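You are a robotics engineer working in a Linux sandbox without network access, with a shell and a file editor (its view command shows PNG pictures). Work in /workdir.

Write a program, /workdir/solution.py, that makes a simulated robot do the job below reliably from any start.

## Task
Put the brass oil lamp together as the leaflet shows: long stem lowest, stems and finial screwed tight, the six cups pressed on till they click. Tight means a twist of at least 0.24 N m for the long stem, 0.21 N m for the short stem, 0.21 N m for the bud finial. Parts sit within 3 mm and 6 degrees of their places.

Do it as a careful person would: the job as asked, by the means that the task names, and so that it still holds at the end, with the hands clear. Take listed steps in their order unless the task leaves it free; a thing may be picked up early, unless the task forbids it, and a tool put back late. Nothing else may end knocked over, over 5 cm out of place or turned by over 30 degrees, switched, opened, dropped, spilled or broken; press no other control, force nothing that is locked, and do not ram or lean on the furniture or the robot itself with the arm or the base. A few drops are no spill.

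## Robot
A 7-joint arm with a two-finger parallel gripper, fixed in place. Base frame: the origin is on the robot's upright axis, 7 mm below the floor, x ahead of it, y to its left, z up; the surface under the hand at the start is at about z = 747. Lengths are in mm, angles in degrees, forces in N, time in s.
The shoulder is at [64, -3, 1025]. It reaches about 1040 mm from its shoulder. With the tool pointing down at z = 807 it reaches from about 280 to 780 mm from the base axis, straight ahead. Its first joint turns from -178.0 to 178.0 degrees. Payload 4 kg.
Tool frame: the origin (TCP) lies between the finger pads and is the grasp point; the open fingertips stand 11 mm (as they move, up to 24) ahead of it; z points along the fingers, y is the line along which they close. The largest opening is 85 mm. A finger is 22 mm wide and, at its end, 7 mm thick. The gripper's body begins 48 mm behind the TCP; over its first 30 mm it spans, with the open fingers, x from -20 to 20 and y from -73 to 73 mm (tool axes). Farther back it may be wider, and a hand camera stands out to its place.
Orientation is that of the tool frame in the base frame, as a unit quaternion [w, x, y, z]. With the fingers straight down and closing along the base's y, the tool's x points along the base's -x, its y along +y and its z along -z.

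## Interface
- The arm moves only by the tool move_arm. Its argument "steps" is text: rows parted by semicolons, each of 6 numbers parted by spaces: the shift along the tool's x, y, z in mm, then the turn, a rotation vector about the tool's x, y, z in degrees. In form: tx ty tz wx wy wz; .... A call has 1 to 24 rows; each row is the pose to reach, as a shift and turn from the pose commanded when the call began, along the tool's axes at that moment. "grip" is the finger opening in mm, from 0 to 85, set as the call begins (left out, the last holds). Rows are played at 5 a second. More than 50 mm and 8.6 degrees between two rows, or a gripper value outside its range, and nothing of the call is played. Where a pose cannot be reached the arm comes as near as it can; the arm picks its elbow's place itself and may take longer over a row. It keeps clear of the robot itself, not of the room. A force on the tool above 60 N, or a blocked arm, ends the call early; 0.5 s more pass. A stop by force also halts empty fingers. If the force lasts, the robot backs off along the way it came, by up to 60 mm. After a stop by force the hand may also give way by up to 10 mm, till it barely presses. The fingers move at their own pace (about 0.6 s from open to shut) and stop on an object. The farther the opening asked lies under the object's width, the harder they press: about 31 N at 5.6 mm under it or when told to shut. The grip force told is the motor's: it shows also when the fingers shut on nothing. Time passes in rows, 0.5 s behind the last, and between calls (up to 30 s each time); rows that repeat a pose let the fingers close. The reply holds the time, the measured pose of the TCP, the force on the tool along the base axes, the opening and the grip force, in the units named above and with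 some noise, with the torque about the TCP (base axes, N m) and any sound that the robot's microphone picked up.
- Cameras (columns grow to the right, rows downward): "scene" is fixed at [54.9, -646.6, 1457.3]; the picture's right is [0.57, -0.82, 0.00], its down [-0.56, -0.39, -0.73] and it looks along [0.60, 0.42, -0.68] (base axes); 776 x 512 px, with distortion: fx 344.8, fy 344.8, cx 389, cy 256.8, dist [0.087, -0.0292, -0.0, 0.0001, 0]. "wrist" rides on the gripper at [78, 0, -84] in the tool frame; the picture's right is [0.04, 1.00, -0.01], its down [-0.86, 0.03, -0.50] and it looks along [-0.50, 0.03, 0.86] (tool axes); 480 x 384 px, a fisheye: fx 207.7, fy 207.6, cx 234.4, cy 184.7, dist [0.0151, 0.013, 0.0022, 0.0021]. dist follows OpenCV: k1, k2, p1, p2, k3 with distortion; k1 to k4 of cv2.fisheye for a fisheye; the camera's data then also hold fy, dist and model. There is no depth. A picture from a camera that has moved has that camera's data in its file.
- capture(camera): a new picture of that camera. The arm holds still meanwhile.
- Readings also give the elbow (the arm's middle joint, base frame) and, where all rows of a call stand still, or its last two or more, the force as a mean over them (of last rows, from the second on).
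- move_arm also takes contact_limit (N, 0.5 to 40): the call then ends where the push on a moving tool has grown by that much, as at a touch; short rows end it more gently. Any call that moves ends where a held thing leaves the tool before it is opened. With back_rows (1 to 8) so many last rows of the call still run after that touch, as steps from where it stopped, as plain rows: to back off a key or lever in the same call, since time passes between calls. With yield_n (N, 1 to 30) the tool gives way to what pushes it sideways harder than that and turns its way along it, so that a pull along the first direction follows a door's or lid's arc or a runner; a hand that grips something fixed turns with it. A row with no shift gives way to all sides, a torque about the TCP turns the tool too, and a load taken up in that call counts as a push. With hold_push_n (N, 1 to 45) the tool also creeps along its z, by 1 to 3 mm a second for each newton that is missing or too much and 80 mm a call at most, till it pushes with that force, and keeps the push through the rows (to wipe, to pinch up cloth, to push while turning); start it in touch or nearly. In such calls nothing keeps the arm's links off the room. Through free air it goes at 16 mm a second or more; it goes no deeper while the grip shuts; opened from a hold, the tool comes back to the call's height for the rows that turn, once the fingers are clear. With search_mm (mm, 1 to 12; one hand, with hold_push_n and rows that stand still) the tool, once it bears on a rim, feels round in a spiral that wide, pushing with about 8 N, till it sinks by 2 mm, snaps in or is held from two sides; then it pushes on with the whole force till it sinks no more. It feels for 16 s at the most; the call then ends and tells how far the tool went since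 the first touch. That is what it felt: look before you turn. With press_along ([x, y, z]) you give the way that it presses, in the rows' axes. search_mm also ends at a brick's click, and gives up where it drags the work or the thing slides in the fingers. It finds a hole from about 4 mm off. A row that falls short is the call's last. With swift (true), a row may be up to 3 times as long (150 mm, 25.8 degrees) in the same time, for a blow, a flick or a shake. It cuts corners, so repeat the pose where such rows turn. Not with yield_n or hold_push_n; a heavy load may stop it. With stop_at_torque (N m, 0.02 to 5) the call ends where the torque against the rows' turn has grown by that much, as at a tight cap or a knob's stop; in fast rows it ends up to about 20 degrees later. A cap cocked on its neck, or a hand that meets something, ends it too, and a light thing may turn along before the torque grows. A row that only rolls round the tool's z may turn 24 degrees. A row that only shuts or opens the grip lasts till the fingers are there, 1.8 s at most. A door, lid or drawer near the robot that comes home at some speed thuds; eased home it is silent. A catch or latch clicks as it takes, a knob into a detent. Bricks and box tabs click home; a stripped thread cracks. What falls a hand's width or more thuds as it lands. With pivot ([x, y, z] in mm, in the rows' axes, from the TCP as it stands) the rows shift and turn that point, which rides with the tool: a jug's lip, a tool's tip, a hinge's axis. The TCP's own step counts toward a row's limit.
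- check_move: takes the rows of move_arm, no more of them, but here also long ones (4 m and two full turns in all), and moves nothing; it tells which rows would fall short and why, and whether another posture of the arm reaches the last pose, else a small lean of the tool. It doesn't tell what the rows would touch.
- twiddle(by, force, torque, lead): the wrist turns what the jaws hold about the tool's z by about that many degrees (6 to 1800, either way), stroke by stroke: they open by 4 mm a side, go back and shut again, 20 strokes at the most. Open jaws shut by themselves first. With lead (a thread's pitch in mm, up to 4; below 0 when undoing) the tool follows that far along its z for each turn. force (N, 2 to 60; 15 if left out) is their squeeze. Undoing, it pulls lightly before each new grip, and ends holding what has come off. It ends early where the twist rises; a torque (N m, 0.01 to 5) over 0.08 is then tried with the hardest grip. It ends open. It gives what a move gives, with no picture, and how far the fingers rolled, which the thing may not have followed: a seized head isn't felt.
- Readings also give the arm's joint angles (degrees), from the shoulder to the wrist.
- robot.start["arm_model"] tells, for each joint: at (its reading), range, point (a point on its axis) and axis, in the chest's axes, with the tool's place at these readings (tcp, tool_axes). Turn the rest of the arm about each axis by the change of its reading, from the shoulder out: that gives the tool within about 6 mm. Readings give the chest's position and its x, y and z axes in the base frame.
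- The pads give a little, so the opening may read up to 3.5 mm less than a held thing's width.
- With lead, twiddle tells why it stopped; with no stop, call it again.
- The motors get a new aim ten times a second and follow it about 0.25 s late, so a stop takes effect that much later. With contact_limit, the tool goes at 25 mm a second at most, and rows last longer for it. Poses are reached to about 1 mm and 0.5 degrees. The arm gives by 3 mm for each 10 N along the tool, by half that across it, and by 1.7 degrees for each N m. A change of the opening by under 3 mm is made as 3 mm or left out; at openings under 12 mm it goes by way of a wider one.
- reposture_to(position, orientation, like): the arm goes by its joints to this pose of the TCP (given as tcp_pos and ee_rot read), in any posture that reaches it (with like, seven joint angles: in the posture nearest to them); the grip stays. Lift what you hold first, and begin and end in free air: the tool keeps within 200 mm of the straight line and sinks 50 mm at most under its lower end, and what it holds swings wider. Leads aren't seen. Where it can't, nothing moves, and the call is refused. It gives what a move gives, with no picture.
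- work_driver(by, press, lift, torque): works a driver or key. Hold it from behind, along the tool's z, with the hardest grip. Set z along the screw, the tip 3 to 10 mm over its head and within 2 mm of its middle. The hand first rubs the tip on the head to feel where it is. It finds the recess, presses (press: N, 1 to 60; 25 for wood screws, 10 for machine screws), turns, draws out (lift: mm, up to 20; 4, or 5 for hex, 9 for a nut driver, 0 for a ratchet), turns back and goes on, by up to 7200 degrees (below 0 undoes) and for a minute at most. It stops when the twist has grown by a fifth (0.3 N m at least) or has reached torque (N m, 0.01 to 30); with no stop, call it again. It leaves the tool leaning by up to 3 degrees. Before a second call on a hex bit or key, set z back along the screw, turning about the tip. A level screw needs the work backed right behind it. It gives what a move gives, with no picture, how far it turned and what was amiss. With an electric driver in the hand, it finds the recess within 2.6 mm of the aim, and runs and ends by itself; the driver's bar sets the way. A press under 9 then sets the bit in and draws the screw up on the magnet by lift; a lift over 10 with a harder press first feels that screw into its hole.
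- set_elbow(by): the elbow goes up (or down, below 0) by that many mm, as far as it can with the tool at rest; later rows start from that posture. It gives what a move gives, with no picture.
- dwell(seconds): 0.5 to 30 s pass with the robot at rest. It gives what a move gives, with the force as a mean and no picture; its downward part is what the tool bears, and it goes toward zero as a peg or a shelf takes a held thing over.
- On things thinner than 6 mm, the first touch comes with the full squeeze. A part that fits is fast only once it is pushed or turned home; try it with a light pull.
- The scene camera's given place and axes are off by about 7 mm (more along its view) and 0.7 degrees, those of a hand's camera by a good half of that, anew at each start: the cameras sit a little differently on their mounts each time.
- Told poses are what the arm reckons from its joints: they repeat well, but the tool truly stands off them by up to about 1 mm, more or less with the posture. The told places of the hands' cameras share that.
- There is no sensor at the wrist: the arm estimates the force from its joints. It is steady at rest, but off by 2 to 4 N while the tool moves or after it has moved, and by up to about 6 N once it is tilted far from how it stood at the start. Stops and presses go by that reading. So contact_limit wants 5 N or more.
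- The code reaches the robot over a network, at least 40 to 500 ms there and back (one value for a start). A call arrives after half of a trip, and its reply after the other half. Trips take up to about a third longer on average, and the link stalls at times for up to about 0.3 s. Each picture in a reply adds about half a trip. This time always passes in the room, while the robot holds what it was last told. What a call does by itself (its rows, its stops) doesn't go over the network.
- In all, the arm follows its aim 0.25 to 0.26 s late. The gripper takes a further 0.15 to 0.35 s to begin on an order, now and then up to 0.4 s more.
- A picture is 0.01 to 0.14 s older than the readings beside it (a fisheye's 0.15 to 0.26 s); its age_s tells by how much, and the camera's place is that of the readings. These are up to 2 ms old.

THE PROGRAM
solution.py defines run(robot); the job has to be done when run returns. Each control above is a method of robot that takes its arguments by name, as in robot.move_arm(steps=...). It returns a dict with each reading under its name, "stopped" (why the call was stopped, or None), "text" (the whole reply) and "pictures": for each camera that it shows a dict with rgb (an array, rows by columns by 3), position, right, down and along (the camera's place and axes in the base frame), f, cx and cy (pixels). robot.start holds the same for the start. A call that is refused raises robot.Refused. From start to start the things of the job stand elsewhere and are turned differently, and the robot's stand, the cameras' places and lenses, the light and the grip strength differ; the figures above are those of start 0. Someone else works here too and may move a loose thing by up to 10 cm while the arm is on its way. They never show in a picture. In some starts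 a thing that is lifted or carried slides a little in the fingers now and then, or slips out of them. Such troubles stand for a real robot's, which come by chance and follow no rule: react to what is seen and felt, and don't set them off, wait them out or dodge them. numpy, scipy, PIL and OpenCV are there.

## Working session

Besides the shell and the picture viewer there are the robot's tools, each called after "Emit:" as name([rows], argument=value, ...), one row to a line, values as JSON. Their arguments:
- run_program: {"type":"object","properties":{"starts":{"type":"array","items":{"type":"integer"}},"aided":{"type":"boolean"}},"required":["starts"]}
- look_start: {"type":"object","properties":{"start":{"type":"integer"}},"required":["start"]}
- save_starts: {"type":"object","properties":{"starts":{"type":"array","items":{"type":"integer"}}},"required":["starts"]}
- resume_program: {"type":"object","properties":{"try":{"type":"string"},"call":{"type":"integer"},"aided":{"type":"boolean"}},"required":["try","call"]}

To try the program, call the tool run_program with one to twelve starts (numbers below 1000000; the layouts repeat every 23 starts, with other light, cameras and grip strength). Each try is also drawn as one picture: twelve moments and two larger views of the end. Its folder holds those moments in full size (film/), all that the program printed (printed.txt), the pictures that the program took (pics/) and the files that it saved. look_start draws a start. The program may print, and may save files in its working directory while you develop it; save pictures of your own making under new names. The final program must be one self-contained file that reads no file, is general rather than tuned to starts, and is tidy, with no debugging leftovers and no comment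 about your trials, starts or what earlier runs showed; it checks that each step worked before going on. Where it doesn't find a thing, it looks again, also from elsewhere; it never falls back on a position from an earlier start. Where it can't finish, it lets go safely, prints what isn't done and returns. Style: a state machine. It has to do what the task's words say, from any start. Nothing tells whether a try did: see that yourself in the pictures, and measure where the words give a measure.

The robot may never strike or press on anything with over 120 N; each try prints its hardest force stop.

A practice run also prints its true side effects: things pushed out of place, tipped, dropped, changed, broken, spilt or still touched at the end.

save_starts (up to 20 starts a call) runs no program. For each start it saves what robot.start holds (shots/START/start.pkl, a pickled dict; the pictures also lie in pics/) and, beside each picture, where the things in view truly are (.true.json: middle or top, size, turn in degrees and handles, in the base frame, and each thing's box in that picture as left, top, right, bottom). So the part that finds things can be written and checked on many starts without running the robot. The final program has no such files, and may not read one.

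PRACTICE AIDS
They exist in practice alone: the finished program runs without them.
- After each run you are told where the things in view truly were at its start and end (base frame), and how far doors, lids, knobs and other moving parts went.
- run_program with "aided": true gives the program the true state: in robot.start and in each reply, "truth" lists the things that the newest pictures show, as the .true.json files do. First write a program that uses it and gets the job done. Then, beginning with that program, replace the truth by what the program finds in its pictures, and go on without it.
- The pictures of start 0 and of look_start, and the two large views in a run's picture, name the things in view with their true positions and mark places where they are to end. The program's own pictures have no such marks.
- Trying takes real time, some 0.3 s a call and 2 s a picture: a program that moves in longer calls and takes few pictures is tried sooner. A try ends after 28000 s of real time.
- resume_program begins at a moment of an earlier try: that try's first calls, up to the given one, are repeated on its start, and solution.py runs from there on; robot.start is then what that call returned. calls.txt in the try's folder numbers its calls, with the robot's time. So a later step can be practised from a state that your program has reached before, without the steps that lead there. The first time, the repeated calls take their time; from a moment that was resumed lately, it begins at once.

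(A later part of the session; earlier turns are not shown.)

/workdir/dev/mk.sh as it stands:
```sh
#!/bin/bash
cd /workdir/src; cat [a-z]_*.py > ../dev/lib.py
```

```bash
cd /workdir && cat src/c_arm.py src/d_find.py src/e_plan.py dev/log.py
```

```text
# --------------------------------------------------------------------------- the arm

FINGERS_DOWN = np.diag([1.0, -1.0, -1.0])


class Trouble(Exception):
    """A step did not go as planned."""


def tool_turn(yaw, lean=0.0):
    """The tool's axes with its camera side to `yaw` and its fingers leaning out that way."""
    return turn(lean * heading(yaw - 90)) @ turn(yaw * UP) @ FINGERS_DOWN


class Arm:
    """Moves the tool to poses in the base frame, elbow up. `aim` is the commanded pose."""

    LINK_RADIUS = 46.0
    SIDE_GIVE = 0.14    # under a push the tool gives outward by this share of its upward give

    def __init__(self, robot):
        self.robot, self.reading = robot, robot.start
        model = robot.start["arm_model"]
        joints = np.array(model["point"]) + robot.start["chest position"]
        self.shoulder = at_height(joints[0], joints[1][2])
        self.upper_arm, self.forearm = np.linalg.norm(joints[[3, 5]] - joints[[1, 3]], axis=1)
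        self.hand_length = np.linalg.norm(np.array(model["tcp"]) - model["point"][5])
        self.aim, self.clicked = self.tool, False

    @property
    def tool(self):
        w, x, y, z = self.reading["ee_rot"]
        return Pose(np.array(self.reading["tcp_pos"], float), Rotation.from_quat([x, y, z, w]).as_matrix())

    @property
    def opening(self):
        return min(self.reading["opening"], 85.0)

    @property
    def force(self):
        return np.array(self.reading.get("mean force", self.reading["contact_force"]))

    @property
    def twist(self):
        return self.reading["ft_torque"][2]

    def outward(self, point):
        return bearing(point - self.shoulder)

    def range_of(self, point):
        return level_distance(point, self.shoulder)

    def wrist(self, pose):
        return pose.pos - self.hand_length * pose.rot[:, 2]

    def elbow(self, pose):
        way = self.wrist(pose) - self.shoulder
        length = np.linalg.norm(way)
        along = min((length ** 2 + self.upper_arm ** 2 - self.forearm ** 2) / (2 * length), self.upper_arm)
        across = unit(UP - way * way[2] / length ** 2)
        return self.shoulder + along * way / length + np.sqrt(self.upper_arm ** 2 - along ** 2) * across

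    def reaches(self, pose, spare=14.0):
        wrist = self.wrist(pose)
        return (self.range_of(wrist) > 250 + spare
                and np.linalg.norm(wrist - self.shoulder) < self.upper_arm + self.forearm - spare
                and np.dot(unit(wrist - self.elbow(pose)), pose.rot[:, 2]) > spare / 100 - 0.45)

    def drawn_in(self, pose):
        """The pose, brought toward the robot as far as the arm needs to reach it."""
        while not self.reaches(pose) and self.range_of(pose.pos) > 400:
            pose = pose.shifted(-5 * heading(self.outward(pose.pos)))
        return pose

    def link_clearance(self, pose, points):
        """Least distance between the forearm and the points."""
        elbow, wrist = self.elbow(pose), self.wrist(pose)
        along = np.clip((points - elbow) @ (wrist - elbow) / self.forearm ** 2, 0, 1)
        gaps = np.linalg.norm(points - elbow - along[:, None] * (wrist - elbow), axis=1)
        return gaps.min(initial=999) - self.LINK_RADIUS

    def coordinates(self, pose):
        """Range, bearing and height of a pose; then its lean and yaw from the outward direction."""
        out = self.outward(pose.pos)
        rot = turn(-out * UP) @ pose.rot
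        lean = turn_onto(-UP, rot[:, 2])
        return np.array([self.range_of(pose.pos), out, pose.pos[2], *lean[:2], bearing((turn(-lean) @ rot)[:, 0])])

    def yaw(self, pose):
        return self.coordinates(pose)[5]

    def path(self, goals, step):
        """Poses from the aim by way of the goals, rolling the way round that the last joint allows."""
        here, last_joint, poses = self.coordinates(self.aim), self.reading["joint angles"][6], []
        here[5] = last_joint + wrap(here[5] - last_joint)
        for goal in goals:
            way = self.coordinates(goal) - here
            if abs(here[5] + wrap(way[5])) < max(185, abs(here[5]) + 5):
                way[5] = wrap(way[5])
            length = np.linalg.norm([way[0], np.radians(way[1]) * (here[0] + max(way[0], 0)), way[2]])
            swing = np.radians(abs(way[1])) * max(np.hypot(*here[3:5]), np.hypot(*(here + way)[3:5]))
            angle = abs(way[1] + way[5]) + np.hypot(*way[3:5]) + swing
            count = int(np.ceil(max(length / step, angle / 8.0, 1)))
            for reach, out, z, lean_x, lean_y, yaw in np.linspace(here, here + way, count + 1)[1:]:
                poses.append(Pose(at_height(self.shoulder + reach * heading(out), z),
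                                  turn(out * UP) @ turn([lean_x, lean_y, 0]) @ turn(yaw * UP) @ FINGERS_DOWN))
            here = here + way
            poses += [goal] * int(length > 20)
        return poses

    def play(self, poses, **options):
        """Runs through the poses; tells whether it came to their end."""
        for first in range(0, len(poses), 24):
            batch, begun = poses[first:first + 24], self.aim
            rows = [begun.inverse() @ pose for pose in batch]
            steps = "; ".join(" ".join(f"{v:.3f}" for v in (*row.pos, *turn_vector(row.rot))) for row in rows)
            self.reading = self.robot.move_arm(steps=steps, **options)
            self.aim, stop = batch[-1], self.reading["stopped"]
            self.clicked |= bool(re.search("heard.*(snap|click)", self.reading["text"]))
            if stop and "on the row's line" in stop:
                way = unit(batch[-1].pos - begun.pos)
                self.aim = begun.shifted(way * np.dot(self.tool.pos - begun.pos, way))
                return False
            if stop or "out of reach" in self.reading["text"]:
                self.aim = self.tool
                if stop and "as was asked" in stop:
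                    return False
                raise Trouble(stop or "a pose was out of the arm's reach")
        return True

    def go(self, *goals, step=40.0, **options):
        """Moves through free air by way of the goals, and corrects the aim by the measured pose."""
        self.play(self.path(goals, step), **options)
        tool, aim = self.tool, self.aim
        self.aim = Pose((tool.pos + aim.pos) / 2, turn(turn_vector(tool.rot @ aim.rot.T) / 2) @ aim.rot)

    def settle(self, goal, step=15.0):
        for _ in range(3):
            self.go(goal, step=step)
            if np.linalg.norm((goal.pos - self.tool.pos) * [1, 1, 0.5]) < 0.7:
                return

    def rise(self, by, step=20.0):
        self.go(self.drawn_in(self.aim.shifted(by * UP)), step=step)

    def lower(self, to, step=2.5, force=7.0):
        """Goes slowly down to that height; tells whether something was touched on the way."""
        return not self.play(self.path([Pose(at_height(self.aim.pos, to), self.aim.rot)], step), contact_limit=force)

    def work_down(self, to):
        """Lowers what is held till it bears, and stirs it as long as that lets it sink; returns the TCP's height."""
        for _ in range(3):
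            if not self.lower(to):
                break
            height, pushed = self.tool.pos[2], self.aim.shifted(-3.5 * UP)
            self.play([pushed.shifted(1.1 * heading(side)) for side in range(0, 360, 60)] + [pushed])
            self.ease()
            if self.tool.pos[2] > height - 1.2:
                break
        return self.tool.pos[2]

    def glide(self, goal):
        """Moves slowly along a straight line."""
        begun, way = self.aim, self.aim.inverse() @ goal
        shares = np.linspace(0, 1, int(np.linalg.norm(way.pos) / 12) + 3)[1:]
        self.play([begun @ Pose(share * way.pos, turn(share * turn_vector(way.rot))) for share in shares])

    def roll(self, by, step=8):
        """Turns the tool the way that screws in, following the thread; returns the twist against it."""
        angles = np.linspace(0, by, int(np.ceil(by / step)) + 1)[1:]
        self.play([self.aim @ Pose(PITCH * angle / 360 * UP, turn(angle * UP)) for angle in angles])
        return self.twist

    def press(self, force, give=8.0):
        """Builds up a push straight down till that force, that much give or a click; tells whether it clicked."""
        lowest = self.tool.pos[2] - give
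        for _ in range(14):
            push = self.force
            if push[2] > force - 3 or self.clicked or self.tool.pos[2] < lowest:
                break
            depth = np.clip((force - push[2]) / 2, 1, 5)
            shift = 0.1 * push * [1, 1, 0] - depth * (UP + self.SIDE_GIVE * heading(self.outward(self.aim.pos)))
            self.play([self.aim.shifted(shift / 2), self.aim.shifted(shift)])
        return self.clicked

    def is_held_down(self):
        """Tells by a light pull whether what the fingers hold is fast."""
        aim, height = self.aim, self.tool.pos[2]
        self.play([aim.shifted(3 * UP)] * 2)
        fast = self.tool.pos[2] < height + 1.5
        self.play([aim])
        return fast

    def ease(self):
        """Takes all load off the tool by aiming at where it is."""
        self.play(self.path([self.tool], 6.0))

    def grip(self, opening):
        self.play([self.aim] * 2, grip=float(np.clip(opening, 0, 85)))

    def twiddle(self, by, torque):
        """Screws in what is between the jaws; tells whether the twist rose to the torque."""
        self.reading = self.robot.twiddle(by=by, torque=torque, lead=PITCH)
        self.aim = self.tool
        return "rose to the torque" in (self.reading["stopped"] or "")

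    def raise_elbow(self):
        lack = self.elbow(self.tool)[2] - self.reading["elbow"][2]
        if lack > 15:
            self.reading = self.robot.set_elbow(by=float(lack))

    def repose(self, goal):
        x, y, z, w = Rotation.from_matrix(goal.rot).as_quat()
        like = [self.outward(goal.pos), 25, 0, 90, 0, 60, float(self.yaw(goal))]
        self.reading = self.robot.reposture_to(position=goal.pos.tolist(), like=like,
                                               orientation=[float(v) for v in (w, x, y, z)])
        self.aim = self.tool


# --------------------------------------------------------------------------- what is on the table

class Bench:
    """What the views have shown: the lamp as far as it is built, the loose parts, free cloth, the leaflet."""

    SURE = 0.6

    def __init__(self, eye):
        self.eye = eye
        self.lamp, self.loose = None, []
        self.spots, self.spot_room, self.leaflet = np.zeros((0, 3)), np.zeros(0), np.zeros((0, 3))

    def others(self, part=None):
        return [other for other in [self.lamp, *self.loose] if other is not part]

    def obstacles(self, part=None):
        return np.concatenate([self.eye.skin(self.others(part)), self.leaflet])

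    def covers(self, views, parts):
        return [cv2.dilate(self.eye.mask(view, parts), np.ones((5, 5))) for view in views]

    def resting(self, kind, middle, rot):
        """The part turned that way on the cloth, with its middle over that place."""
        part = Part(kind, Pose(np.zeros(3), rot))
        lowest = self.eye.skin([part])[:, 2].min() if part.tilt > 1 else 0.0
        part.pose = Pose(at_height(middle - self.eye.middle(part), self.eye.table - lowest), rot)
        return part

    def find_foot(self, views):
        """Finds the foot, the largest part, and with it the table's height and the kit's size."""
        eye = self.eye
        for place, _ in TableMap(views, eye.table + 8).lumps(45)[:1]:
            self.lamp = Part(FOOT, Pose(at_height(place, eye.table)))
            eye.fit(views, [self.lamp], (25, 15, 8, 4, 2), calibrate=True)
            if min(eye.supports(views, self.lamp, least=40), default=0) > 0.3 and 0.85 < eye.scale < 1.2:
                return True
        eye.shared[:] = eye.expected
        self.lamp = None
        return False

    def chart(self, views, away):
        """Notes where there is cloth and where the leaflet stands, leaning in the direction `away`."""
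        chart = TableMap(views, self.eye.table)
        room = chart.depth(chart.table & ~chart.paper)[::4, ::4]
        self.spots, self.spot_room = chart.grid[::4, ::4][room > 0], room[room > 0]
        front = chart.paper & ndimage.binary_dilation(chart.cloth)
        posts = np.arange(0, 261, 10)[:, None] * (UP + 0.25 * heading(away))
        self.leaflet = (chart.grid[front][::5, None] + posts).reshape(-1, 3)

    def guesses(self, chart, kinds, fallen):
        """Parts that might explain the chart's lumps of brass."""
        eye = self.eye
        if RING in kinds:
            place, angle = chart.best_star(eye.scale)
            for tilt in (0, *RING.rests * fallen):
                yield self.resting(RING, place, turn(angle * UP) @ turn([tilt, 0, 0]))
        for place, radius in chart.lumps(5):
            for kind in kinds:
                if kind is not RING and 0.3 < radius / (kind.radius * eye.scale) < 1.9:
                    for tilt in (0, *kind.rests * fallen):
                        for side in range(0, 360, 30 if tilt % 180 else 360):
                            yield self.resting(kind, place, turn(tilt * heading(side)))

    def find(self, views, wanted, fallen=False):
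        """Adds the parts of the wanted kinds that the views show; with `fallen`, also those that lie."""
        eye, wanted = self.eye, list(wanted)
        covers = self.covers(views, self.others())
        rated = []
        for part in self.guesses(TableMap(views, eye.table + 8, covers), list(dict.fromkeys(wanted)), fallen):
            middle = eye.middle(part)
            near = [k for k, view in enumerate(views) if sample(view.open, view.pixels(middle)[None, None]) > 0.5]
            near = sorted(near, key=lambda k: -views[k].pixels_per_mm(middle))[:6]
            some, hidden = [views[k] for k in near], [covers[k] for k in near]
            eye.fit(some, [part], (9, 5, 3), covers=hidden)
            rated.append((eye.support(some, part, hidden), part))
        for support, part in sorted(rated, key=lambda pair: -pair[0] - pair[1].kind.radius / 300):
            if support > self.SURE and part.kind in wanted and not self.crowded(part):
                wanted.remove(part.kind)
                self.loose.append(part)

    def crowded(self, part):
        """Tells whether a known part already takes up this one's place."""
        middle = self.eye.middle(part)
        gaps = np.linalg.norm(self.eye.skin(self.others()) - at_height(middle, self.eye.table + 8), axis=1)
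        return gaps.min() < 10 or any(level_distance(middle, self.eye.middle(other)) < 20 for other in self.others())

    def forget_moved(self, view, held):
        """Forgets the loose parts in whose places the view shows cloth."""
        self.loose = [part for part in self.loose if part is held or not self.eye.absent(view, part)]

    def follow(self, views, part, held=()):
        """Fits a part that should be about where it was; tells whether it is."""
        eye, before = self.eye, part.pose
        covers = self.covers(views, [*self.others(part), *held])
        eye.fit(views, [part], (10, 5, 2), covers=covers)
        if part.kind.spokes:
            turned = [Part(part.kind, part.pose @ Pose(np.zeros(3), turn(a * UP))) for a in range(-28, 30, 4)]
            part.pose = max(turned, key=lambda guess: eye.support(views, guess, covers)).pose
        eye.fit(views, [part], (3, 1.5), covers=covers)
        if eye.support(views, part, covers) > 0.35 and not any(eye.absent(view, part, 0.2) for view in views):
            return True
        part.pose = before
        return False

    def refind_lamp(self, views):
        """Finds the lamp again after it has been shifted."""
        before = self.lamp.pose
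        for place in [before.pos, *(place for place, _ in TableMap(views, self.eye.table + 8).lumps(45)[:2])]:
            self.lamp.pose = Pose(at_height(place, self.eye.table), before.rot)
            if self.follow(views, self.lamp):
                return True
        self.lamp.pose = before
        return False


# --------------------------------------------------------------------------- planning

class Planner:
    """Chooses grasps, free places and ways that keep the arm and what it holds clear of the rest."""

    LAMP_RANGE = (410.0, 520.0)     # from the shoulder, so that all round and over the lamp is in reach
    PART_RANGE = (400.0, 660.0)     # where the hand can take a part straight from above
    LAMP_ROOM = 155.0               # radius that the finished lamp and a hand beside it need
    MARGIN = 20.0

    def __init__(self, arm, bench):
        self.arm, self.bench, self.eye = arm, bench, bench.eye

    def clearance(self, tool, opening, points):
        return min(hand_clearance(tool, opening, points), self.arm.link_clearance(tool, points))

    def above_table(self, tool, opening):
        return tool.to_outer(box_corners(hand_boxes(opening)[6:]))[..., 2].min() > self.eye.table + 6

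    def wide(self, kind):
        """The opening with which the fingers pass round a part."""
        return kind.grip.width * self.eye.scale + 15

    def grasp_pose(self, part, yaw, lean):
        """The pose with the part's grip point between the pads, as deep in as the fingertips may go."""
        grip, scale, rot = part.kind.grip, self.eye.scale, tool_turn(yaw, lean)
        point = self.eye.points(part, grip.height * UP)
        floor = self.eye.table + (grip.floor * scale if part.tilt < 20 else 2.5)
        deepest = (point[2] - floor - 11 * abs(rot[2, 0])) / -rot[2, 2]
        bite = min((grip.height - grip.fingertips) * scale, deepest)
        return Pose(point + (bite - fingertip(grip.width * scale)) * rot[:, 2], rot)

    def grasp(self, part):
        """The best pose in which to take the part: straight from above where the arm can."""
        arm, points, opening = self.arm, self.bench.obstacles(part), self.wide(part.kind)
        out = arm.outward(part.pos)
        if part.tilt < 20:
            choices = [(out + yaw, lean, -lean / 3 - 4 * (lean > 0))
                       for yaw in range(-135, 136, 15) for lean in (0, 12, 20, 25, 30, 35, 40, 45, 50, 55)]
        elif part.tilt > 160:
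            choices = [(out + yaw, 45, 0) for yaw in range(-60, 61, 15)]
        else:
            bottom = bearing(-part.pose.rot[:, 2])
            choices = [(bottom, lean, -abs(lean - 0.55 * part.tilt) / 3) for lean in (30, 40, 50, 55)]
            choices += [(bottom + side, lean, -12 - lean / 10) for side in (0, 180) for lean in (0, 15, 30)]
        rated = []
        for yaw, lean, liking in choices:
            pose = self.grasp_pose(part, yaw, lean)
            if arm.reaches(pose) and arm.reaches(self.hover(pose, part)) and self.above_table(pose, opening):
                room = min(self.clearance(pose.shifted(z * UP), opening, points) for z in (0, 30, 60))
                strain = 6 * (lean > 0 and not arm.reaches(pose, spare=14 + 0.6 * lean)) + abs(arm.yaw(pose)) / 60
                rated.append((min(room, 12) + 3 * min(room - 3, 0) + liking - strain, pose))
        if not rated:
            raise Trouble(f"the {part.kind.name} is out of reach")
        return max(rated, key=lambda pair: pair[0])[1]

    def hover(self, grasp, part):
        """The pose over the grasp in which the fingertips are clear of the part's top."""
        return Pose(at_height(grasp.pos, self.eye.skin([part])[:, 2].max() + 42), grasp.rot)

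    def straight(self, part):
        """Tells whether the part stands where it can be taken straight from above."""
        return part.tilt < 20 and self.grasp(part).rot[2, 2] < -0.999

    def placing(self, held, target, liking=lambda pose: 0.0):
        """The best tool pose that holds the part at the target, spun about the upright as needed."""
        arm, points, rated = self.arm, self.bench.obstacles(held.part), []
        for spin in range(0, 360, 6):
            pose = Pose(target.pos, turn(spin * UP) @ target.rot) @ held.in_hand.inverse()
            if arm.reaches(pose) and arm.reaches(pose.shifted(40 * UP)):
                room = min(self.clearance(pose.shifted(z * UP), arm.opening + 10, points) for z in (-7, 20, 45))
                rated.append((min(room, 12) + liking(pose) - abs(arm.yaw(pose)) / 150, pose))
        if not rated:
            raise Trouble(f"the place for the {held.part.kind.name} is out of reach")
        return max(rated, key=lambda pair: pair[0])[1]

    def hindrance(self, kind, place, site):
        """How far a part at that place reaches into the foot's way to the site, or into the lamp's room there."""
        foot, scale = self.bench.lamp.pos[:2], self.eye.scale
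        place, way = place[..., :2] - foot, site[..., :2] - foot
        along = np.clip((place * way).sum(-1) / ((way * way).sum(-1) + 1e-9), 0, 1)
        in_the_way = (FOOT.radius + kind.radius) * scale + 10 - np.linalg.norm(place - along[..., None] * way, axis=-1)
        room = 0 if kind in (PAN, LONG, RING) else self.LAMP_ROOM * scale
        return np.maximum(in_the_way, room - np.linalg.norm(place - way, axis=-1))

    def best_spot(self, costs, radius, ranges):
        """The spot of least cost within the ranges that has that radius of cloth round it."""
        spots, room = self.bench.spots, self.bench.spot_room
        reach = np.linalg.norm((spots - self.arm.shoulder)[:, :2], axis=1)
        costs = (costs + 100 * np.abs(reach - np.clip(reach, *ranges))
                 + 40 * np.maximum(radius - room, 0) + 4 * np.maximum(radius + 50 - room, 0))
        return at_height(spots[np.argmin(costs)], self.eye.table)

    def lamp_site(self):
        """Where to build the lamp: a place to which the foot slides with the fewest parts set aside."""
        spots = self.bench.spots
        costs = 0.3 * np.linalg.norm(spots - self.bench.lamp.pos, axis=1)
        for part in self.bench.loose:
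            costs += (100 if self.straight(part) else 20) * (self.hindrance(part.kind, part.pos, spots) > -5)
        return self.best_spot(costs, self.LAMP_ROOM * self.eye.scale, self.LAMP_RANGE)

    def free_place(self, part, lamp_site):
        """A place near the part where it is clear of the other parts and of the lamp."""
        spots, scale = self.bench.spots, self.eye.scale
        radius = part.kind.radius * scale + 35
        lack = 2 * np.maximum(self.hindrance(part.kind, spots, lamp_site) + 35, 0)
        for other in self.bench.others(part):
            size = scale * max(other.kind.radius, other.kind.height / 2 * (other.tilt > 20))
            lack += np.maximum(radius + size - np.linalg.norm((spots - self.eye.middle(other))[:, :2], axis=1), 0)
        return self.best_spot(np.linalg.norm((spots - part.pos)[:, :2], axis=1) + 30 * lack, radius, self.PART_RANGE)

    def way(self, goal, opening, held=None):
        """Corners of a way to the goal that goes over what stands about, no higher than need be."""
        arm, start = self.arm, self.arm.aim
        points = self.bench.obstacles(held and held.part)
        tree = cKDTree(points)

        def room(pose):
            gap = self.clearance(pose, opening, points)
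            if held:
                load = (pose @ held.in_hand).to_outer(self.eye.scale * held.part.kind.skin[::2])
                gap = min(gap, tree.query(load, distance_upper_bound=40)[0].min())
            return gap

        ends = [(end.pos, min(room(end) - 3, self.MARGIN, 8)) for end in (start, goal)]
        for z in np.arange(min(start.pos[2], goal.pos[2]), self.eye.table + 420, 15):
            corners = [arm.drawn_in(Pose(at_height(end.pos, z), end.rot)) for end in (start, goal) if z > end.pos[2]]
            if all(arm.reaches(pose, spare=4)
                   and room(pose) >= min(self.MARGIN, *(least + level_distance(pose.pos, at) / 3 for at, least in ends))
                   for pose in arm.path([*corners, goal], 15)):
                return [*corners, goal]
        raise Trouble("there is no clear way")




import pickle,time
LOOSEN=True
np.set_printoptions(precision=1, suppress=True, linewidth=200)
def run(robot):
    j=Job(robot); L=open('log.txt','w'); shots=[]; last={}
    def say(*a): print('%6.1f'%j.arm.reading['t'],*a,file=L,flush=True)
    cap=robot.capture
    class R:
        Refused=robot.Refused
        def capture(s,camera): r=cap(camera=camera); last['T']=r.get('truth'); return r
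    j.robot=R(); P=lambda p:(p.pos,p.rot)
    def err(part,pose=None):
        T=[t for t in last['T'] or [] if t['name']==part.kind.name.replace('lamp foot','lamp').replace('lamp','lamp foot')]
        if not T: return ''
        p=Part(part.kind,pose or part.pose); c=j.eye.middle(p) if part.kind.name!='lamp' else p.pos+34*j.eye.scale*UP
        t=min(T,key=lambda t:np.linalg.norm(c-t['centre'])); s=f"err(tool) {(c-t['centre'])@j.arm.tool.rot} tilt {t['tilt']}"
        if part.kind.name=='lamp' and j.free_pegs: s+=' yaw err %s'%[round(wrap(bearing(p.pose.rot@j.free_pegs[0])-t['yaw'],60),1) for t in last['T'] if t['name']=='branch ring']
        return s
    look=j.look
    def look2():
        v=look(); b=j.bench
        shots.append(dict(png=cv2.imencode('.png',v.lens['rgb'])[1],lens={k:x for k,x in v.lens.items() if k!='rgb'},tool=P(v.tool),opening=j.arm.opening,state=last['s'],T=last['T'],shared=j.eye.shared.copy(),t=j.arm.reading['t'],
            held=j.held and (j.held.part.kind.name,P(j.held.in_hand)),target=j.target and (j.target.kind.name,P(j.target.pose)),loose=[(p.kind.name,P(p.pose)) for p in b.loose],lamp=b.lamp and (P(b.lamp.pose),[(q.profile[1:-1],P(q.pose)) for q in b.lamp.kind.pieces],b.lamp.kind.spokes)))
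        return v
    j.look=look2
    fol=j.bench.follow
    def fol2(views,part,*a,**k):
        p0=part.pos; r=fol(views,part,*a,**k); say('   follow #%d'%(len(shots)-1),part.kind.name,r,'moved',part.pos-p0,'sup %.2f'%j.eye.support(views,part),err(part)); return r
    j.bench.follow=fol2
    ch=j.check_hold
    def ch2(*a):
        e=err(j.held.part,j.arm.tool@j.held.in_hand); r=ch(*a); say('   hold #%d'%(len(shots)-1),r,e,'' if r else 'then '+err(j.held.part)); return r
    j.check_hold=ch2
    ro=j.arm.roll
    def ro2(*a,**k): r=ro(*a,**k); say('   roll',a,r); return r
    j.arm.roll=ro2
    lo=j.arm.lower
    def lo2(to,**k): r=lo(to,**k); say('   lower',r,j.arm.tool.pos,'above %.1f'%(j.arm.tool.pos[2]-to),j.arm.force); return r
    j.arm.lower=lo2
    pr=j.arm.press
    def pr2(*a,**k): p0=j.arm.tool.pos; r=pr(*a,**k); say('   press',j.arm.tool.pos-p0,'aim',j.arm.aim.pos-p0,'F',j.arm.force,r); return r
    j.arm.press=pr2
    pl=j.arm.play
    def pl2(*a,**k):
        try: return pl(*a,**k)
        finally:
            h=[l for l in j.arm.reading['text'].split('\n') if l.startswith('heard')]
            if h: say('   ',h,j.arm.tool.pos)
    j.arm.play=pl2
    tw=j.arm.twiddle
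    def tw2(*a): r=tw(*a); say('   twiddle',r,j.arm.reading.get('fingers rolled'),j.arm.reading['stopped'],j.arm.tool.pos); return r
    j.arm.twiddle=tw2
    for st in State:
        if st is not State.END:
            def wrapf(f,st=st):
                def g():
                    last['s']=st.name
                    try: o=f()
                    except Exception as e: say(st.name,'TROUBLE',e,j.arm.tool.pos,'open',j.arm.opening); raise
                    if st is State.CHOOSE: say('==',j.target and j.target.kind.name,j.fitting,o.name)
                    else: say(st.name,j.arm.coordinates(j.arm.tool),'open',j.arm.opening,'j3,7',j.arm.reading['joint angles'][2::4])
                    if st in(State.FIND_FOOT,State.SURVEY): say('   shared',np.round(j.eye.shared,3).tolist(),'missing',[k.name for k in j.missing()],'lying',[(p.kind.name,p.tilt,p.pos) for p in j.bench.loose if p.tilt>5],'site',j.lamp_site)
                    return o
                return g
            setattr(j,st.name.lower(),wrapf(getattr(j,st.name.lower())))
    def loosen():
        a=j.arm; lamp=j.bench.lamp
        def Y(): j.look(); d={t['name']:t['yaw'] for t in last['T']}; y=[d.get(n,np.nan) for n in('lamp foot','long stem','short stem','bud finial')]; return [y[0]]+[wrap(q) for q in np.diff(y)]
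        f=Part(FINIAL,Pose(j.eye.top(lamp)-FINIAL.height*j.eye.scale*UP)); g=j.plan.grasp_pose(f,a.outward(f.pos)-50,0)
        j.travel(j.plan.hover(g,f),45); a.settle(g.shifted(30*UP)); a.lower(g.pos[2]+1); say('loosen',Y(),a.twist); a.grip(0)
        for F in (0,10,20,35):
            a.press(F); tw=[ro(-3) for _ in range(6)]; say('loosen',F,tw,Y())
        a.ease(); a.grip(45); a.rise(70)
    def guard(f):
        def g(*a,**k):
            if j.arm.reading['t']>2200: raise RuntimeError('too long')
            return f(*a,**k)
        return g
    j.arm.lower=guard(j.arm.lower)
    try:
        j.run()
        if last['T'] and not j.to_stack and LOOSEN: loosen()
    finally: pickle.dump(shots,open('shots.pkl','wb'))
```

```bash
cd /workdir && bash dev/mk.sh; cat dev/lib.py dev/log.py > solution.py; python3 -c "import ast;ast.parse(open('solution.py').read())"
```

```text
(no output)
```

Emit:
run_program(starts=[43,33,29], aided=true)

```text
start 43: the program ran to its end; ended at 1230 s after 428 calls; force stops 0; side effects: none; picture: runs/027_start43/film.png
truly, at the start (base frame, mm): lamp foot middle [654.0, -311.0, 771.0], turned -152.0 degrees; drip pan middle [724.0, -154.0, 744.0], turned -128.0 degrees; branch ring middle [883.0, -222.0, 744.0], turned -122.0 degrees; crown dish middle [286.0, -291.0, 744.0], turned -129.0 degrees; long stem middle [504.0, -542.0, 782.0], turned -179.0 degrees; short stem middle [710.0, 28.0, 774.0], turned -117.0 degrees; bud finial middle [933.0, -71.0, 765.0], turned -116.0 degrees; oil cup middle [482.0, -150.0, 749.0], turned -142.0 degrees; oil cup middle [431.0, -341.0, 749.0], turned -126.0 degrees; oil cup middle [563.0, -480.0, 749.0], turned -156.0 degrees; oil cup middle [454.0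, -241.0, 749.0], turned -105.0 degrees; oil cup middle [473.0, -397.0, 749.0], turned -169.0 degrees; oil cup middle [371.0, -363.0, 749.0], turned -127.0 degrees
truly, at the end (base frame, mm): lamp foot middle [546.0, -205.0, 771.0], turned -158.0 degrees; drip pan middle [545.0, -205.0, 787.0], turned -137.0 degrees; branch ring middle [546.0, -206.0, 871.0], turned -141.0 degrees; crown dish middle [546.0, -205.0, 938.0], turned -102.0 degrees; long stem middle [546.0, -205.0, 844.0], turned -26.0 degrees; short stem middle [546.0, -205.0, 919.0], turned -25.0 degrees; bud finial middle [546.0, -205.0, 977.0], turned 135.0 degrees; oil cup middle [600.0, -162.0, 882.0], turned -120.0 degrees; oil cup middle [611.0, -231.0, 882.0], turned -99.0 degrees; oil cup middle [492.0, -250.0, 882.0], turned 72.0 degrees; oil cup middle [535.0, -137.0, 882.0], turned -7.0 degrees; oil cup middle [557.0, -275.0, 882.0], turned 118.0 degrees; oil cup middle [481.0, -181.0, 882.0], turned 53.0 degrees
The long stem took a twist of 0.63 N m.
The short stem took a twist of 0.48 N m.
The bud finial took a twist of 0.54 N m.
PICK: the oil cup is no longer in its place
The lamp is put together.

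start 33: the program ran to its end; ended at 1123 s after 455 calls; force stops 0; side effects: none; picture: runs/027_start33/film.png
truly, at the start (base frame, mm): lamp foot middle [510.0, 370.0, 778.0], turned -74.0 degrees; drip pan middle [610.0, 629.0, 752.0], turned -79.0 degrees; branch ring middle [470.0, 568.0, 752.0], turned -81.0 degrees; crown dish middle [404.0, 88.0, 752.0], turned -85.0 degrees; long stem middle [401.0, 683.0, 789.0], turned -96.0 degrees; short stem middle [593.0, 775.0, 781.0], turned -87.0 degrees; bud finial middle [743.0, 167.0, 772.0], turned -71.0 degrees; oil cup middle [398.0, 249.0, 757.0], turned -78.0 degrees; oil cup middle [511.0, 178.0, 757.0], turned -73.0 degrees; oil cup middle [561.0, 256.0, 757.0], turned -106.0 degrees; oil cup middle [655.0, 238.0, 757.0], turned -58.0 degrees; oil cup middle [545.0, 118.0, 757.0], turned -93.0 degrees; oil cup middle [533.0, 34.0, 757.0], turned -100.0 degrees
truly, at the end (base frame, mm): lamp foot middle [370.0, 415.0, 778.0], turned -75.0 degrees; drip pan middle [370.0, 414.0, 793.0], turned -74.0 degrees; branch ring middle [371.0, 415.0, 876.0], turned -83.0 degrees; crown dish middle [370.0, 414.0, 942.0], turned -54.0 degrees; long stem middle [370.0, 415.0, 849.0], turned 61.0 degrees; short stem middle [370.0, 415.0, 924.0], turned 67.0 degrees; bud finial middle [370.0, 415.0, 981.0], turned 176.0 degrees; oil cup middle [426.0, 456.0, 887.0], turned -39.0 degrees; oil cup middle [434.0, 388.0, 887.0], turned -133.0 degrees; oil cup middle [363.0, 483.0, 887.0], turned -167.0 degrees; oil cup middle [308.0, 442.0, 887.0], turned 112.0 degrees; oil cup middle [379.0, 347.0, 887.0], turned 28.0 degrees; oil cup middle [316.0, 374.0, 887.0], turned 80.0 degrees
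The long stem took a twist of 0.69 N m.
The short stem took a twist of 0.54 N m.
The bud finial took a twist of 0.51 N m.
PICK: stopped in row 3: the held thing left the tool; the commanded pose is now the measured one
The lamp is put together.

start 29: the program ran to its end; ended at 1167 s after 433 calls; force stops 0; side effects: none; picture: runs/027_start29/film.png
truly, at the start (base frame, mm): lamp foot middle [620.0, 376.0, 783.0], turned -84.0 degrees; drip pan middle [745.0, 591.0, 758.0], turned -82.0 degrees; branch ring middle [531.0, 528.0, 758.0], turned -38.0 degrees; crown dish middle [696.0, 234.0, 758.0], turned -104.0 degrees; long stem middle [431.0, 604.0, 794.0], turned -65.0 degrees; short stem middle [480.0, 615.0, 786.0], turned -37.0 degrees; bud finial middle [696.0, 84.0, 777.0], turned -115.0 degrees; oil cup middle [484.0, 301.0, 763.0], turned -116.0 degrees; oil cup middle [463.0, 123.0, 763.0], turned -101.0 degrees; oil cup middle [539.0, -13.0, 763.0], turned -76.0 degrees; oil cup middle [624.0, 218.0, 763.0], turned -104.0 degrees; oil cup middle [625.0, 84.0, 763.0], turned -79.0 degrees; oil cup middle [555.0, 161.0, 763.0], turned -82.0 degrees; leaflet middle [886.0, 262.0, 875.0], turned -89.0 degrees
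truly, at the end (base frame, mm): lamp foot middle [472.0, 312.0, 783.0], turned -108.0 degrees; drip pan middle [472.0, 312.0, 798.0], turned -107.0 degrees; branch ring middle [472.0, 313.0, 877.0], turned -55.0 degrees; crown dish middle [472.0, 312.0, 940.0], turned -101.0 degrees; long stem middle [472.0, 312.0, 851.0], turned 175.0 degrees; short stem middle [472.0, 312.0, 922.0], turned -169.0 degrees; bud finial middle [472.0, 312.0, 977.0], turned 79.0 degrees; oil cup middle [435.0, 366.0, 887.0], turned 5.0 degrees; oil cup middle [510.0, 259.0, 887.0], turned 155.0 degrees; oil cup middle [445.0, 254.0, 887.0], turned -159.0 degrees; oil cup middle [537.0, 319.0, 887.0], turned -150.0 degrees; oil cup middle [407.0, 307.0, 887.0], turned 127.0 degrees; oil cup middle [500.0, 372.0, 887.0], turned -5.0 degrees
The long stem took a twist of 0.68 N m.
The short stem took a twist of 0.53 N m.
The bud finial took a twist of 0.49 N m.
The lamp is put together.
```

```bash
cd /workdir; for r in 43 33 29; do echo == $r; grep -n "loosen" runs/027_start$r/log.txt; done; grep -v "follow\|   lower\|hold #" runs/027_start43/log.txt | sed -n 1,400p | grep -A60 "== bud finial True" | cut -c1-190 | head -90
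```

```text
== 43
230:1221.4 loosen [-158.0, np.float64(132.0), np.float64(0.0), np.float64(161.0)] 0.16
232:1223.5 loosen 0 [0.17, 0.17, 0.17, 0.17, 0.17, 0.17] [-158.0, np.float64(132.0), np.float64(0.0), np.float64(161.0)]
234:1223.5 loosen 10 [0.17, 0.17, 0.17, 0.17, 0.17, 0.17] [-158.0, np.float64(132.0), np.float64(0.0), np.float64(161.0)]
236:1223.5 loosen 20 [0.17, 0.17, 0.17, 0.17, 0.17, 0.17] [-158.0, np.float64(132.0), np.float64(0.0), np.float64(161.0)]
238:1223.5 loosen 35 [0.17, 0.17, 0.17, 0.17, 0.17, 0.17] [-158.0, np.float64(132.0), np.float64(1.0), np.float64(160.0)]
== 33
225:1116.6 loosen [-75.0, np.float64(136.0), np.float64(6.0), np.float64(109.0)] 0.18
227:1118.5 loosen 0 [0.14, 0.14, 0.14, 0.14, 0.14, 0.14] [-75.0, np.float64(136.0), np.float64(6.0), np.float64(109.0)]
229:1118.5 loosen 10 [0.14, 0.14, 0.14, 0.14, 0.14, 0.14] [-75.0, np.float64(136.0), np.float64(6.0), np.float64(109.0)]
231:1118.5 loosen 20 [0.14, 0.14, 0.14, 0.14, 0.14, 0.14] [-75.0, np.float64(136.0), np.float64(6.0), np.float64(109.0)]
233:1118.5 loosen 35 [0.14, 0.14, 0.14, 0.14, 0.14, 0.14] [-75.0, np.float64(136.0), np.float64(6.0), np.float64(109.0)]
== 29
230:1159.5 loosen [-108.0, np.float64(-77.0), np.float64(16.0), np.float64(-112.0)] -0.18
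232:1161.5 loosen 0 [-0.17, -0.17, -0.17, -0.17, -0.17, -0.17] [-108.0, np.float64(-77.0), np.float64(16.0), np.float64(-112.0)]
234:1161.5 loosen 10 [-0.17, -0.17, -0.17, -0.17, -0.17, -0.17] [-108.0, np.float64(-77.0), np.float64(16.0), np.float64(-112.0)]
236:1161.5 loosen 20 [-0.17, -0.17, -0.17, -0.17, -0.17, -0.17] [-108.0, np.float64(-77.0), np.float64(16.0), np.float64(-112.0)]
238:1161.5 loosen 35 [-0.17, -0.17, -0.17, -0.17, -0.17, -0.17] [-108.0, np.float64(-77.0), np.float64(16.0), np.float64(-112.0)]
 644.1 == bud finial True PICK
 658.7 PICK [654.7  -6.3 787.9  -0.3  -0.2   0.1] open 29.9 j3,7 [1.9, 0.9]
 669.0 ALIGN [527.3 -22.9 999.2  -0.1   0.1   1.9] open 29.9 j3,7 [7.8, 5.1]
 677.4    press [0. 0. 0.] aim [-1.   0.6 -6.7] F [-0.6  0.7  9. ] False
 680.2    roll (80,) 0.08
 683.6 INSERT [527.1 -22.9 985.7  -0.7  -0.4 -77.4] open 29.9 j3,7 [26.7, -66.4]
 751.0    twiddle False 800.0 None [ 545.9 -205.2  982.8]
 815.8    twiddle False 800.0 None [ 546.2 -205.8  980.1]
 877.7    twiddle False 750.0 None [ 545.1 -205.   977.4]
 905.9    twiddle True 143.0 the twist at the wrist rose to the torque asked for [ 545.4 -205.8  976.8]
 912.2    press [ 0.  -0.1  0. ] aim [-1.4  0.2 -9.4] F [ 1.4  0.  15.6] False
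 913.2    roll (2,) 0.15
 914.2    roll (2,) 0.2
 915.3    roll (2,) 0.51
 916.3    roll (2,) 0.52
 917.5 SCREW [527.2 -22.9 976.7   0.2  -0.5 -97.1] open 29.7 j3,7 [29.4, -83.8]
 924.9 LET_GO [ 486.6  -22.9 1054.9    0.    -0.1   -0.1] open 40.0 j3,7 [9.3, 3.4]
 924.9 == oil cup True PICK
 943.8 PICK [504.4 -42.6 796.3  -0.1   0.1  29.8] open 42.8 j3,7 [7.1, 35.7]
 952.5 ALIGN [596.5 -22.7 922.6   0.    0.2  36.8] open 42.8 j3,7 [-0.9, 36.6]
 958.9 INSERT [596.8 -22.7 905.5  -0.   -0.4  36.7] open 42.8 j3,7 [-0.9, 36.4]
 961.4     ['heard: snap'] [ 610.5 -231.2  904.1]
 961.4    press [ 0.  -0.5 -1.4] aim [ -1.3   0.3 -10.2] F [ 0.6 -1.4 12.9] True
 962.6 PRESS [597.  -22.8 904.1   0.2  -0.6  36.8] open 42.8 j3,7 [-1.0, 36.5]
 965.7 LET_GO [596.5 -22.7 940.9   0.1  -0.7  36.8] open 53.1 j3,7 [-1.0, 36.5]
 965.7 == oil cup True PICK
 983.3 PICK [572.4 -43.9 796.3  -0.2  -0.2   0.1] open 42.8 j3,7 [10.7, 7.3]
 997.7 ALIGN [566.4 -29.  924.2  -0.2  -0.  -87.5] open 42.8 j3,7 [25.1, -75.4]
1004.1 INSERT [567.5 -29.  905.4  -0.2   0.1 -88.1] open 42.8 j3,7 [24.9, -75.4]
1006.5     ['heard: snap'] [ 556.4 -274.9  904.1]
1006.5    press [-0.1  0.2 -1.3] aim [ -1.5   0.6 -10.2] F [-2.8  0.7 13.6] True
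1007.8 PRESS [567.4 -29.  904.1  -0.2  -0.1 -88. ] open 42.8 j3,7 [24.9, -75.3]
1010.8 LET_GO [568.  -28.9 940.2  -0.2  -0.1 -88.5] open 53.6 j3,7 [25.6, -76.6]
1010.8 == oil cup True PICK
1029.0 PICK [450.2  -0.  796.4  -0.1  -0.2   0. ] open 42.8 j3,7 [-0.8, -0.8]
1039.2 ALIGN [563.7 -16.7 923.2  -0.2  -0.2  20.7] open 42.8 j3,7 [2.7, 22.0]
1045.5 INSERT [564.3 -16.7 905.7  -0.1  -0.1  20.6] open 42.8 j3,7 [2.6, 22.0]
1047.9     ['heard: snap'] [ 600.5 -162.2  904.5]
1047.9    press [-0.1 -0.3 -1.2] aim [ -1.6   0.6 -10.1] F [-1.7  1.3 13.1] True
1049.2 PRESS [564.3 -16.7 904.5   0.   -0.5  20.7] open 42.8 j3,7 [2.5, 22.1]
1052.0 LET_GO [564.3 -16.6 941.1   0.   -0.5  20.7] open 53.6 j3,7 [2.6, 22.0]
1052.0 == oil cup True PICK
1059.7 PICK TROUBLE the oil cup is no longer in its place [ 370.1 -363.2  806.2] open 58.4
1064.3 RECOVER [477.  -49.4 846.1   0.2   0.4  -0. ] open 73.6 j3,7 [14.7, 10.4]
1075.8 SURVEY [ 472.1  -54.3 1054.5    0.     0.1   84.9] open 85.0 j3,7 [1.6, 85.5]
1075.8    shared [2.798, -0.488, 2.926, -0.006, 0.36, 0.373, 736.097, 1.059, 0.186] missing [] lying [] site [ 545.  -205.6  736.1]
1075.8 == oil cup True PICK
1091.5 PICK [694.9 -43.7 795.9   0.1   0.   -0. ] open 42.8 j3,7 [16.0, 5.6]
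1107.9 ALIGN [ 498.1  -30.   923.9   -0.    -0.2 -144.9] open 42.8 j3,7 [48.3, -119.7]
1110.9     ['heard: snap'] [ 491.4 -249.7  904.2]
1114.2 INSERT [ 498.4  -30.   904.2   -0.    -0.2 -144.9] open 42.8 j3,7 [47.4, -118.7]
1114.2    press [0. 0. 0.] aim [0. 0. 0.] F [ 1.2 -0.7 -3.1] True
1115.2 PRESS [ 498.4  -30.   904.2   -0.    -0.2 -144.9] open 42.8 j3,7 [47.4, -118.8]
1118.2 LET_GO [ 498.2  -30.1  940.7   -0.    -0.2 -144.9] open 53.1 j3,7 [48.8, -120.6]
1118.2 == oil cup True PICK
1134.6 PICK [557.  -52.3 796.4  -0.2   0.1  -0. ] open 42.3 j3,7 [14.5, 10.3]
1146.8 ALIGN [494.1 -16.  924.5  -0.1   0.1  80.3] open 42.3 j3,7 [-14.6, 72.9]
1153.1 INSERT [494.5 -16.1 906.3  -0.1  -0.1  80.2] open 42.3 j3,7 [-14.3, 72.6]
1155.5     ['heard: snap'] [ 534.7 -137.2  904.9]
1155.5    press [-0.5 -0.2 -1.4] aim [ -1.4   0.2 -10.1] F [-1.2  0.  15.6] True
1156.8 PRESS [494.1 -16.1 904.9  -0.1  -0.3  80.4] open 42.1 j3,7 [-14.3, 72.6]
```

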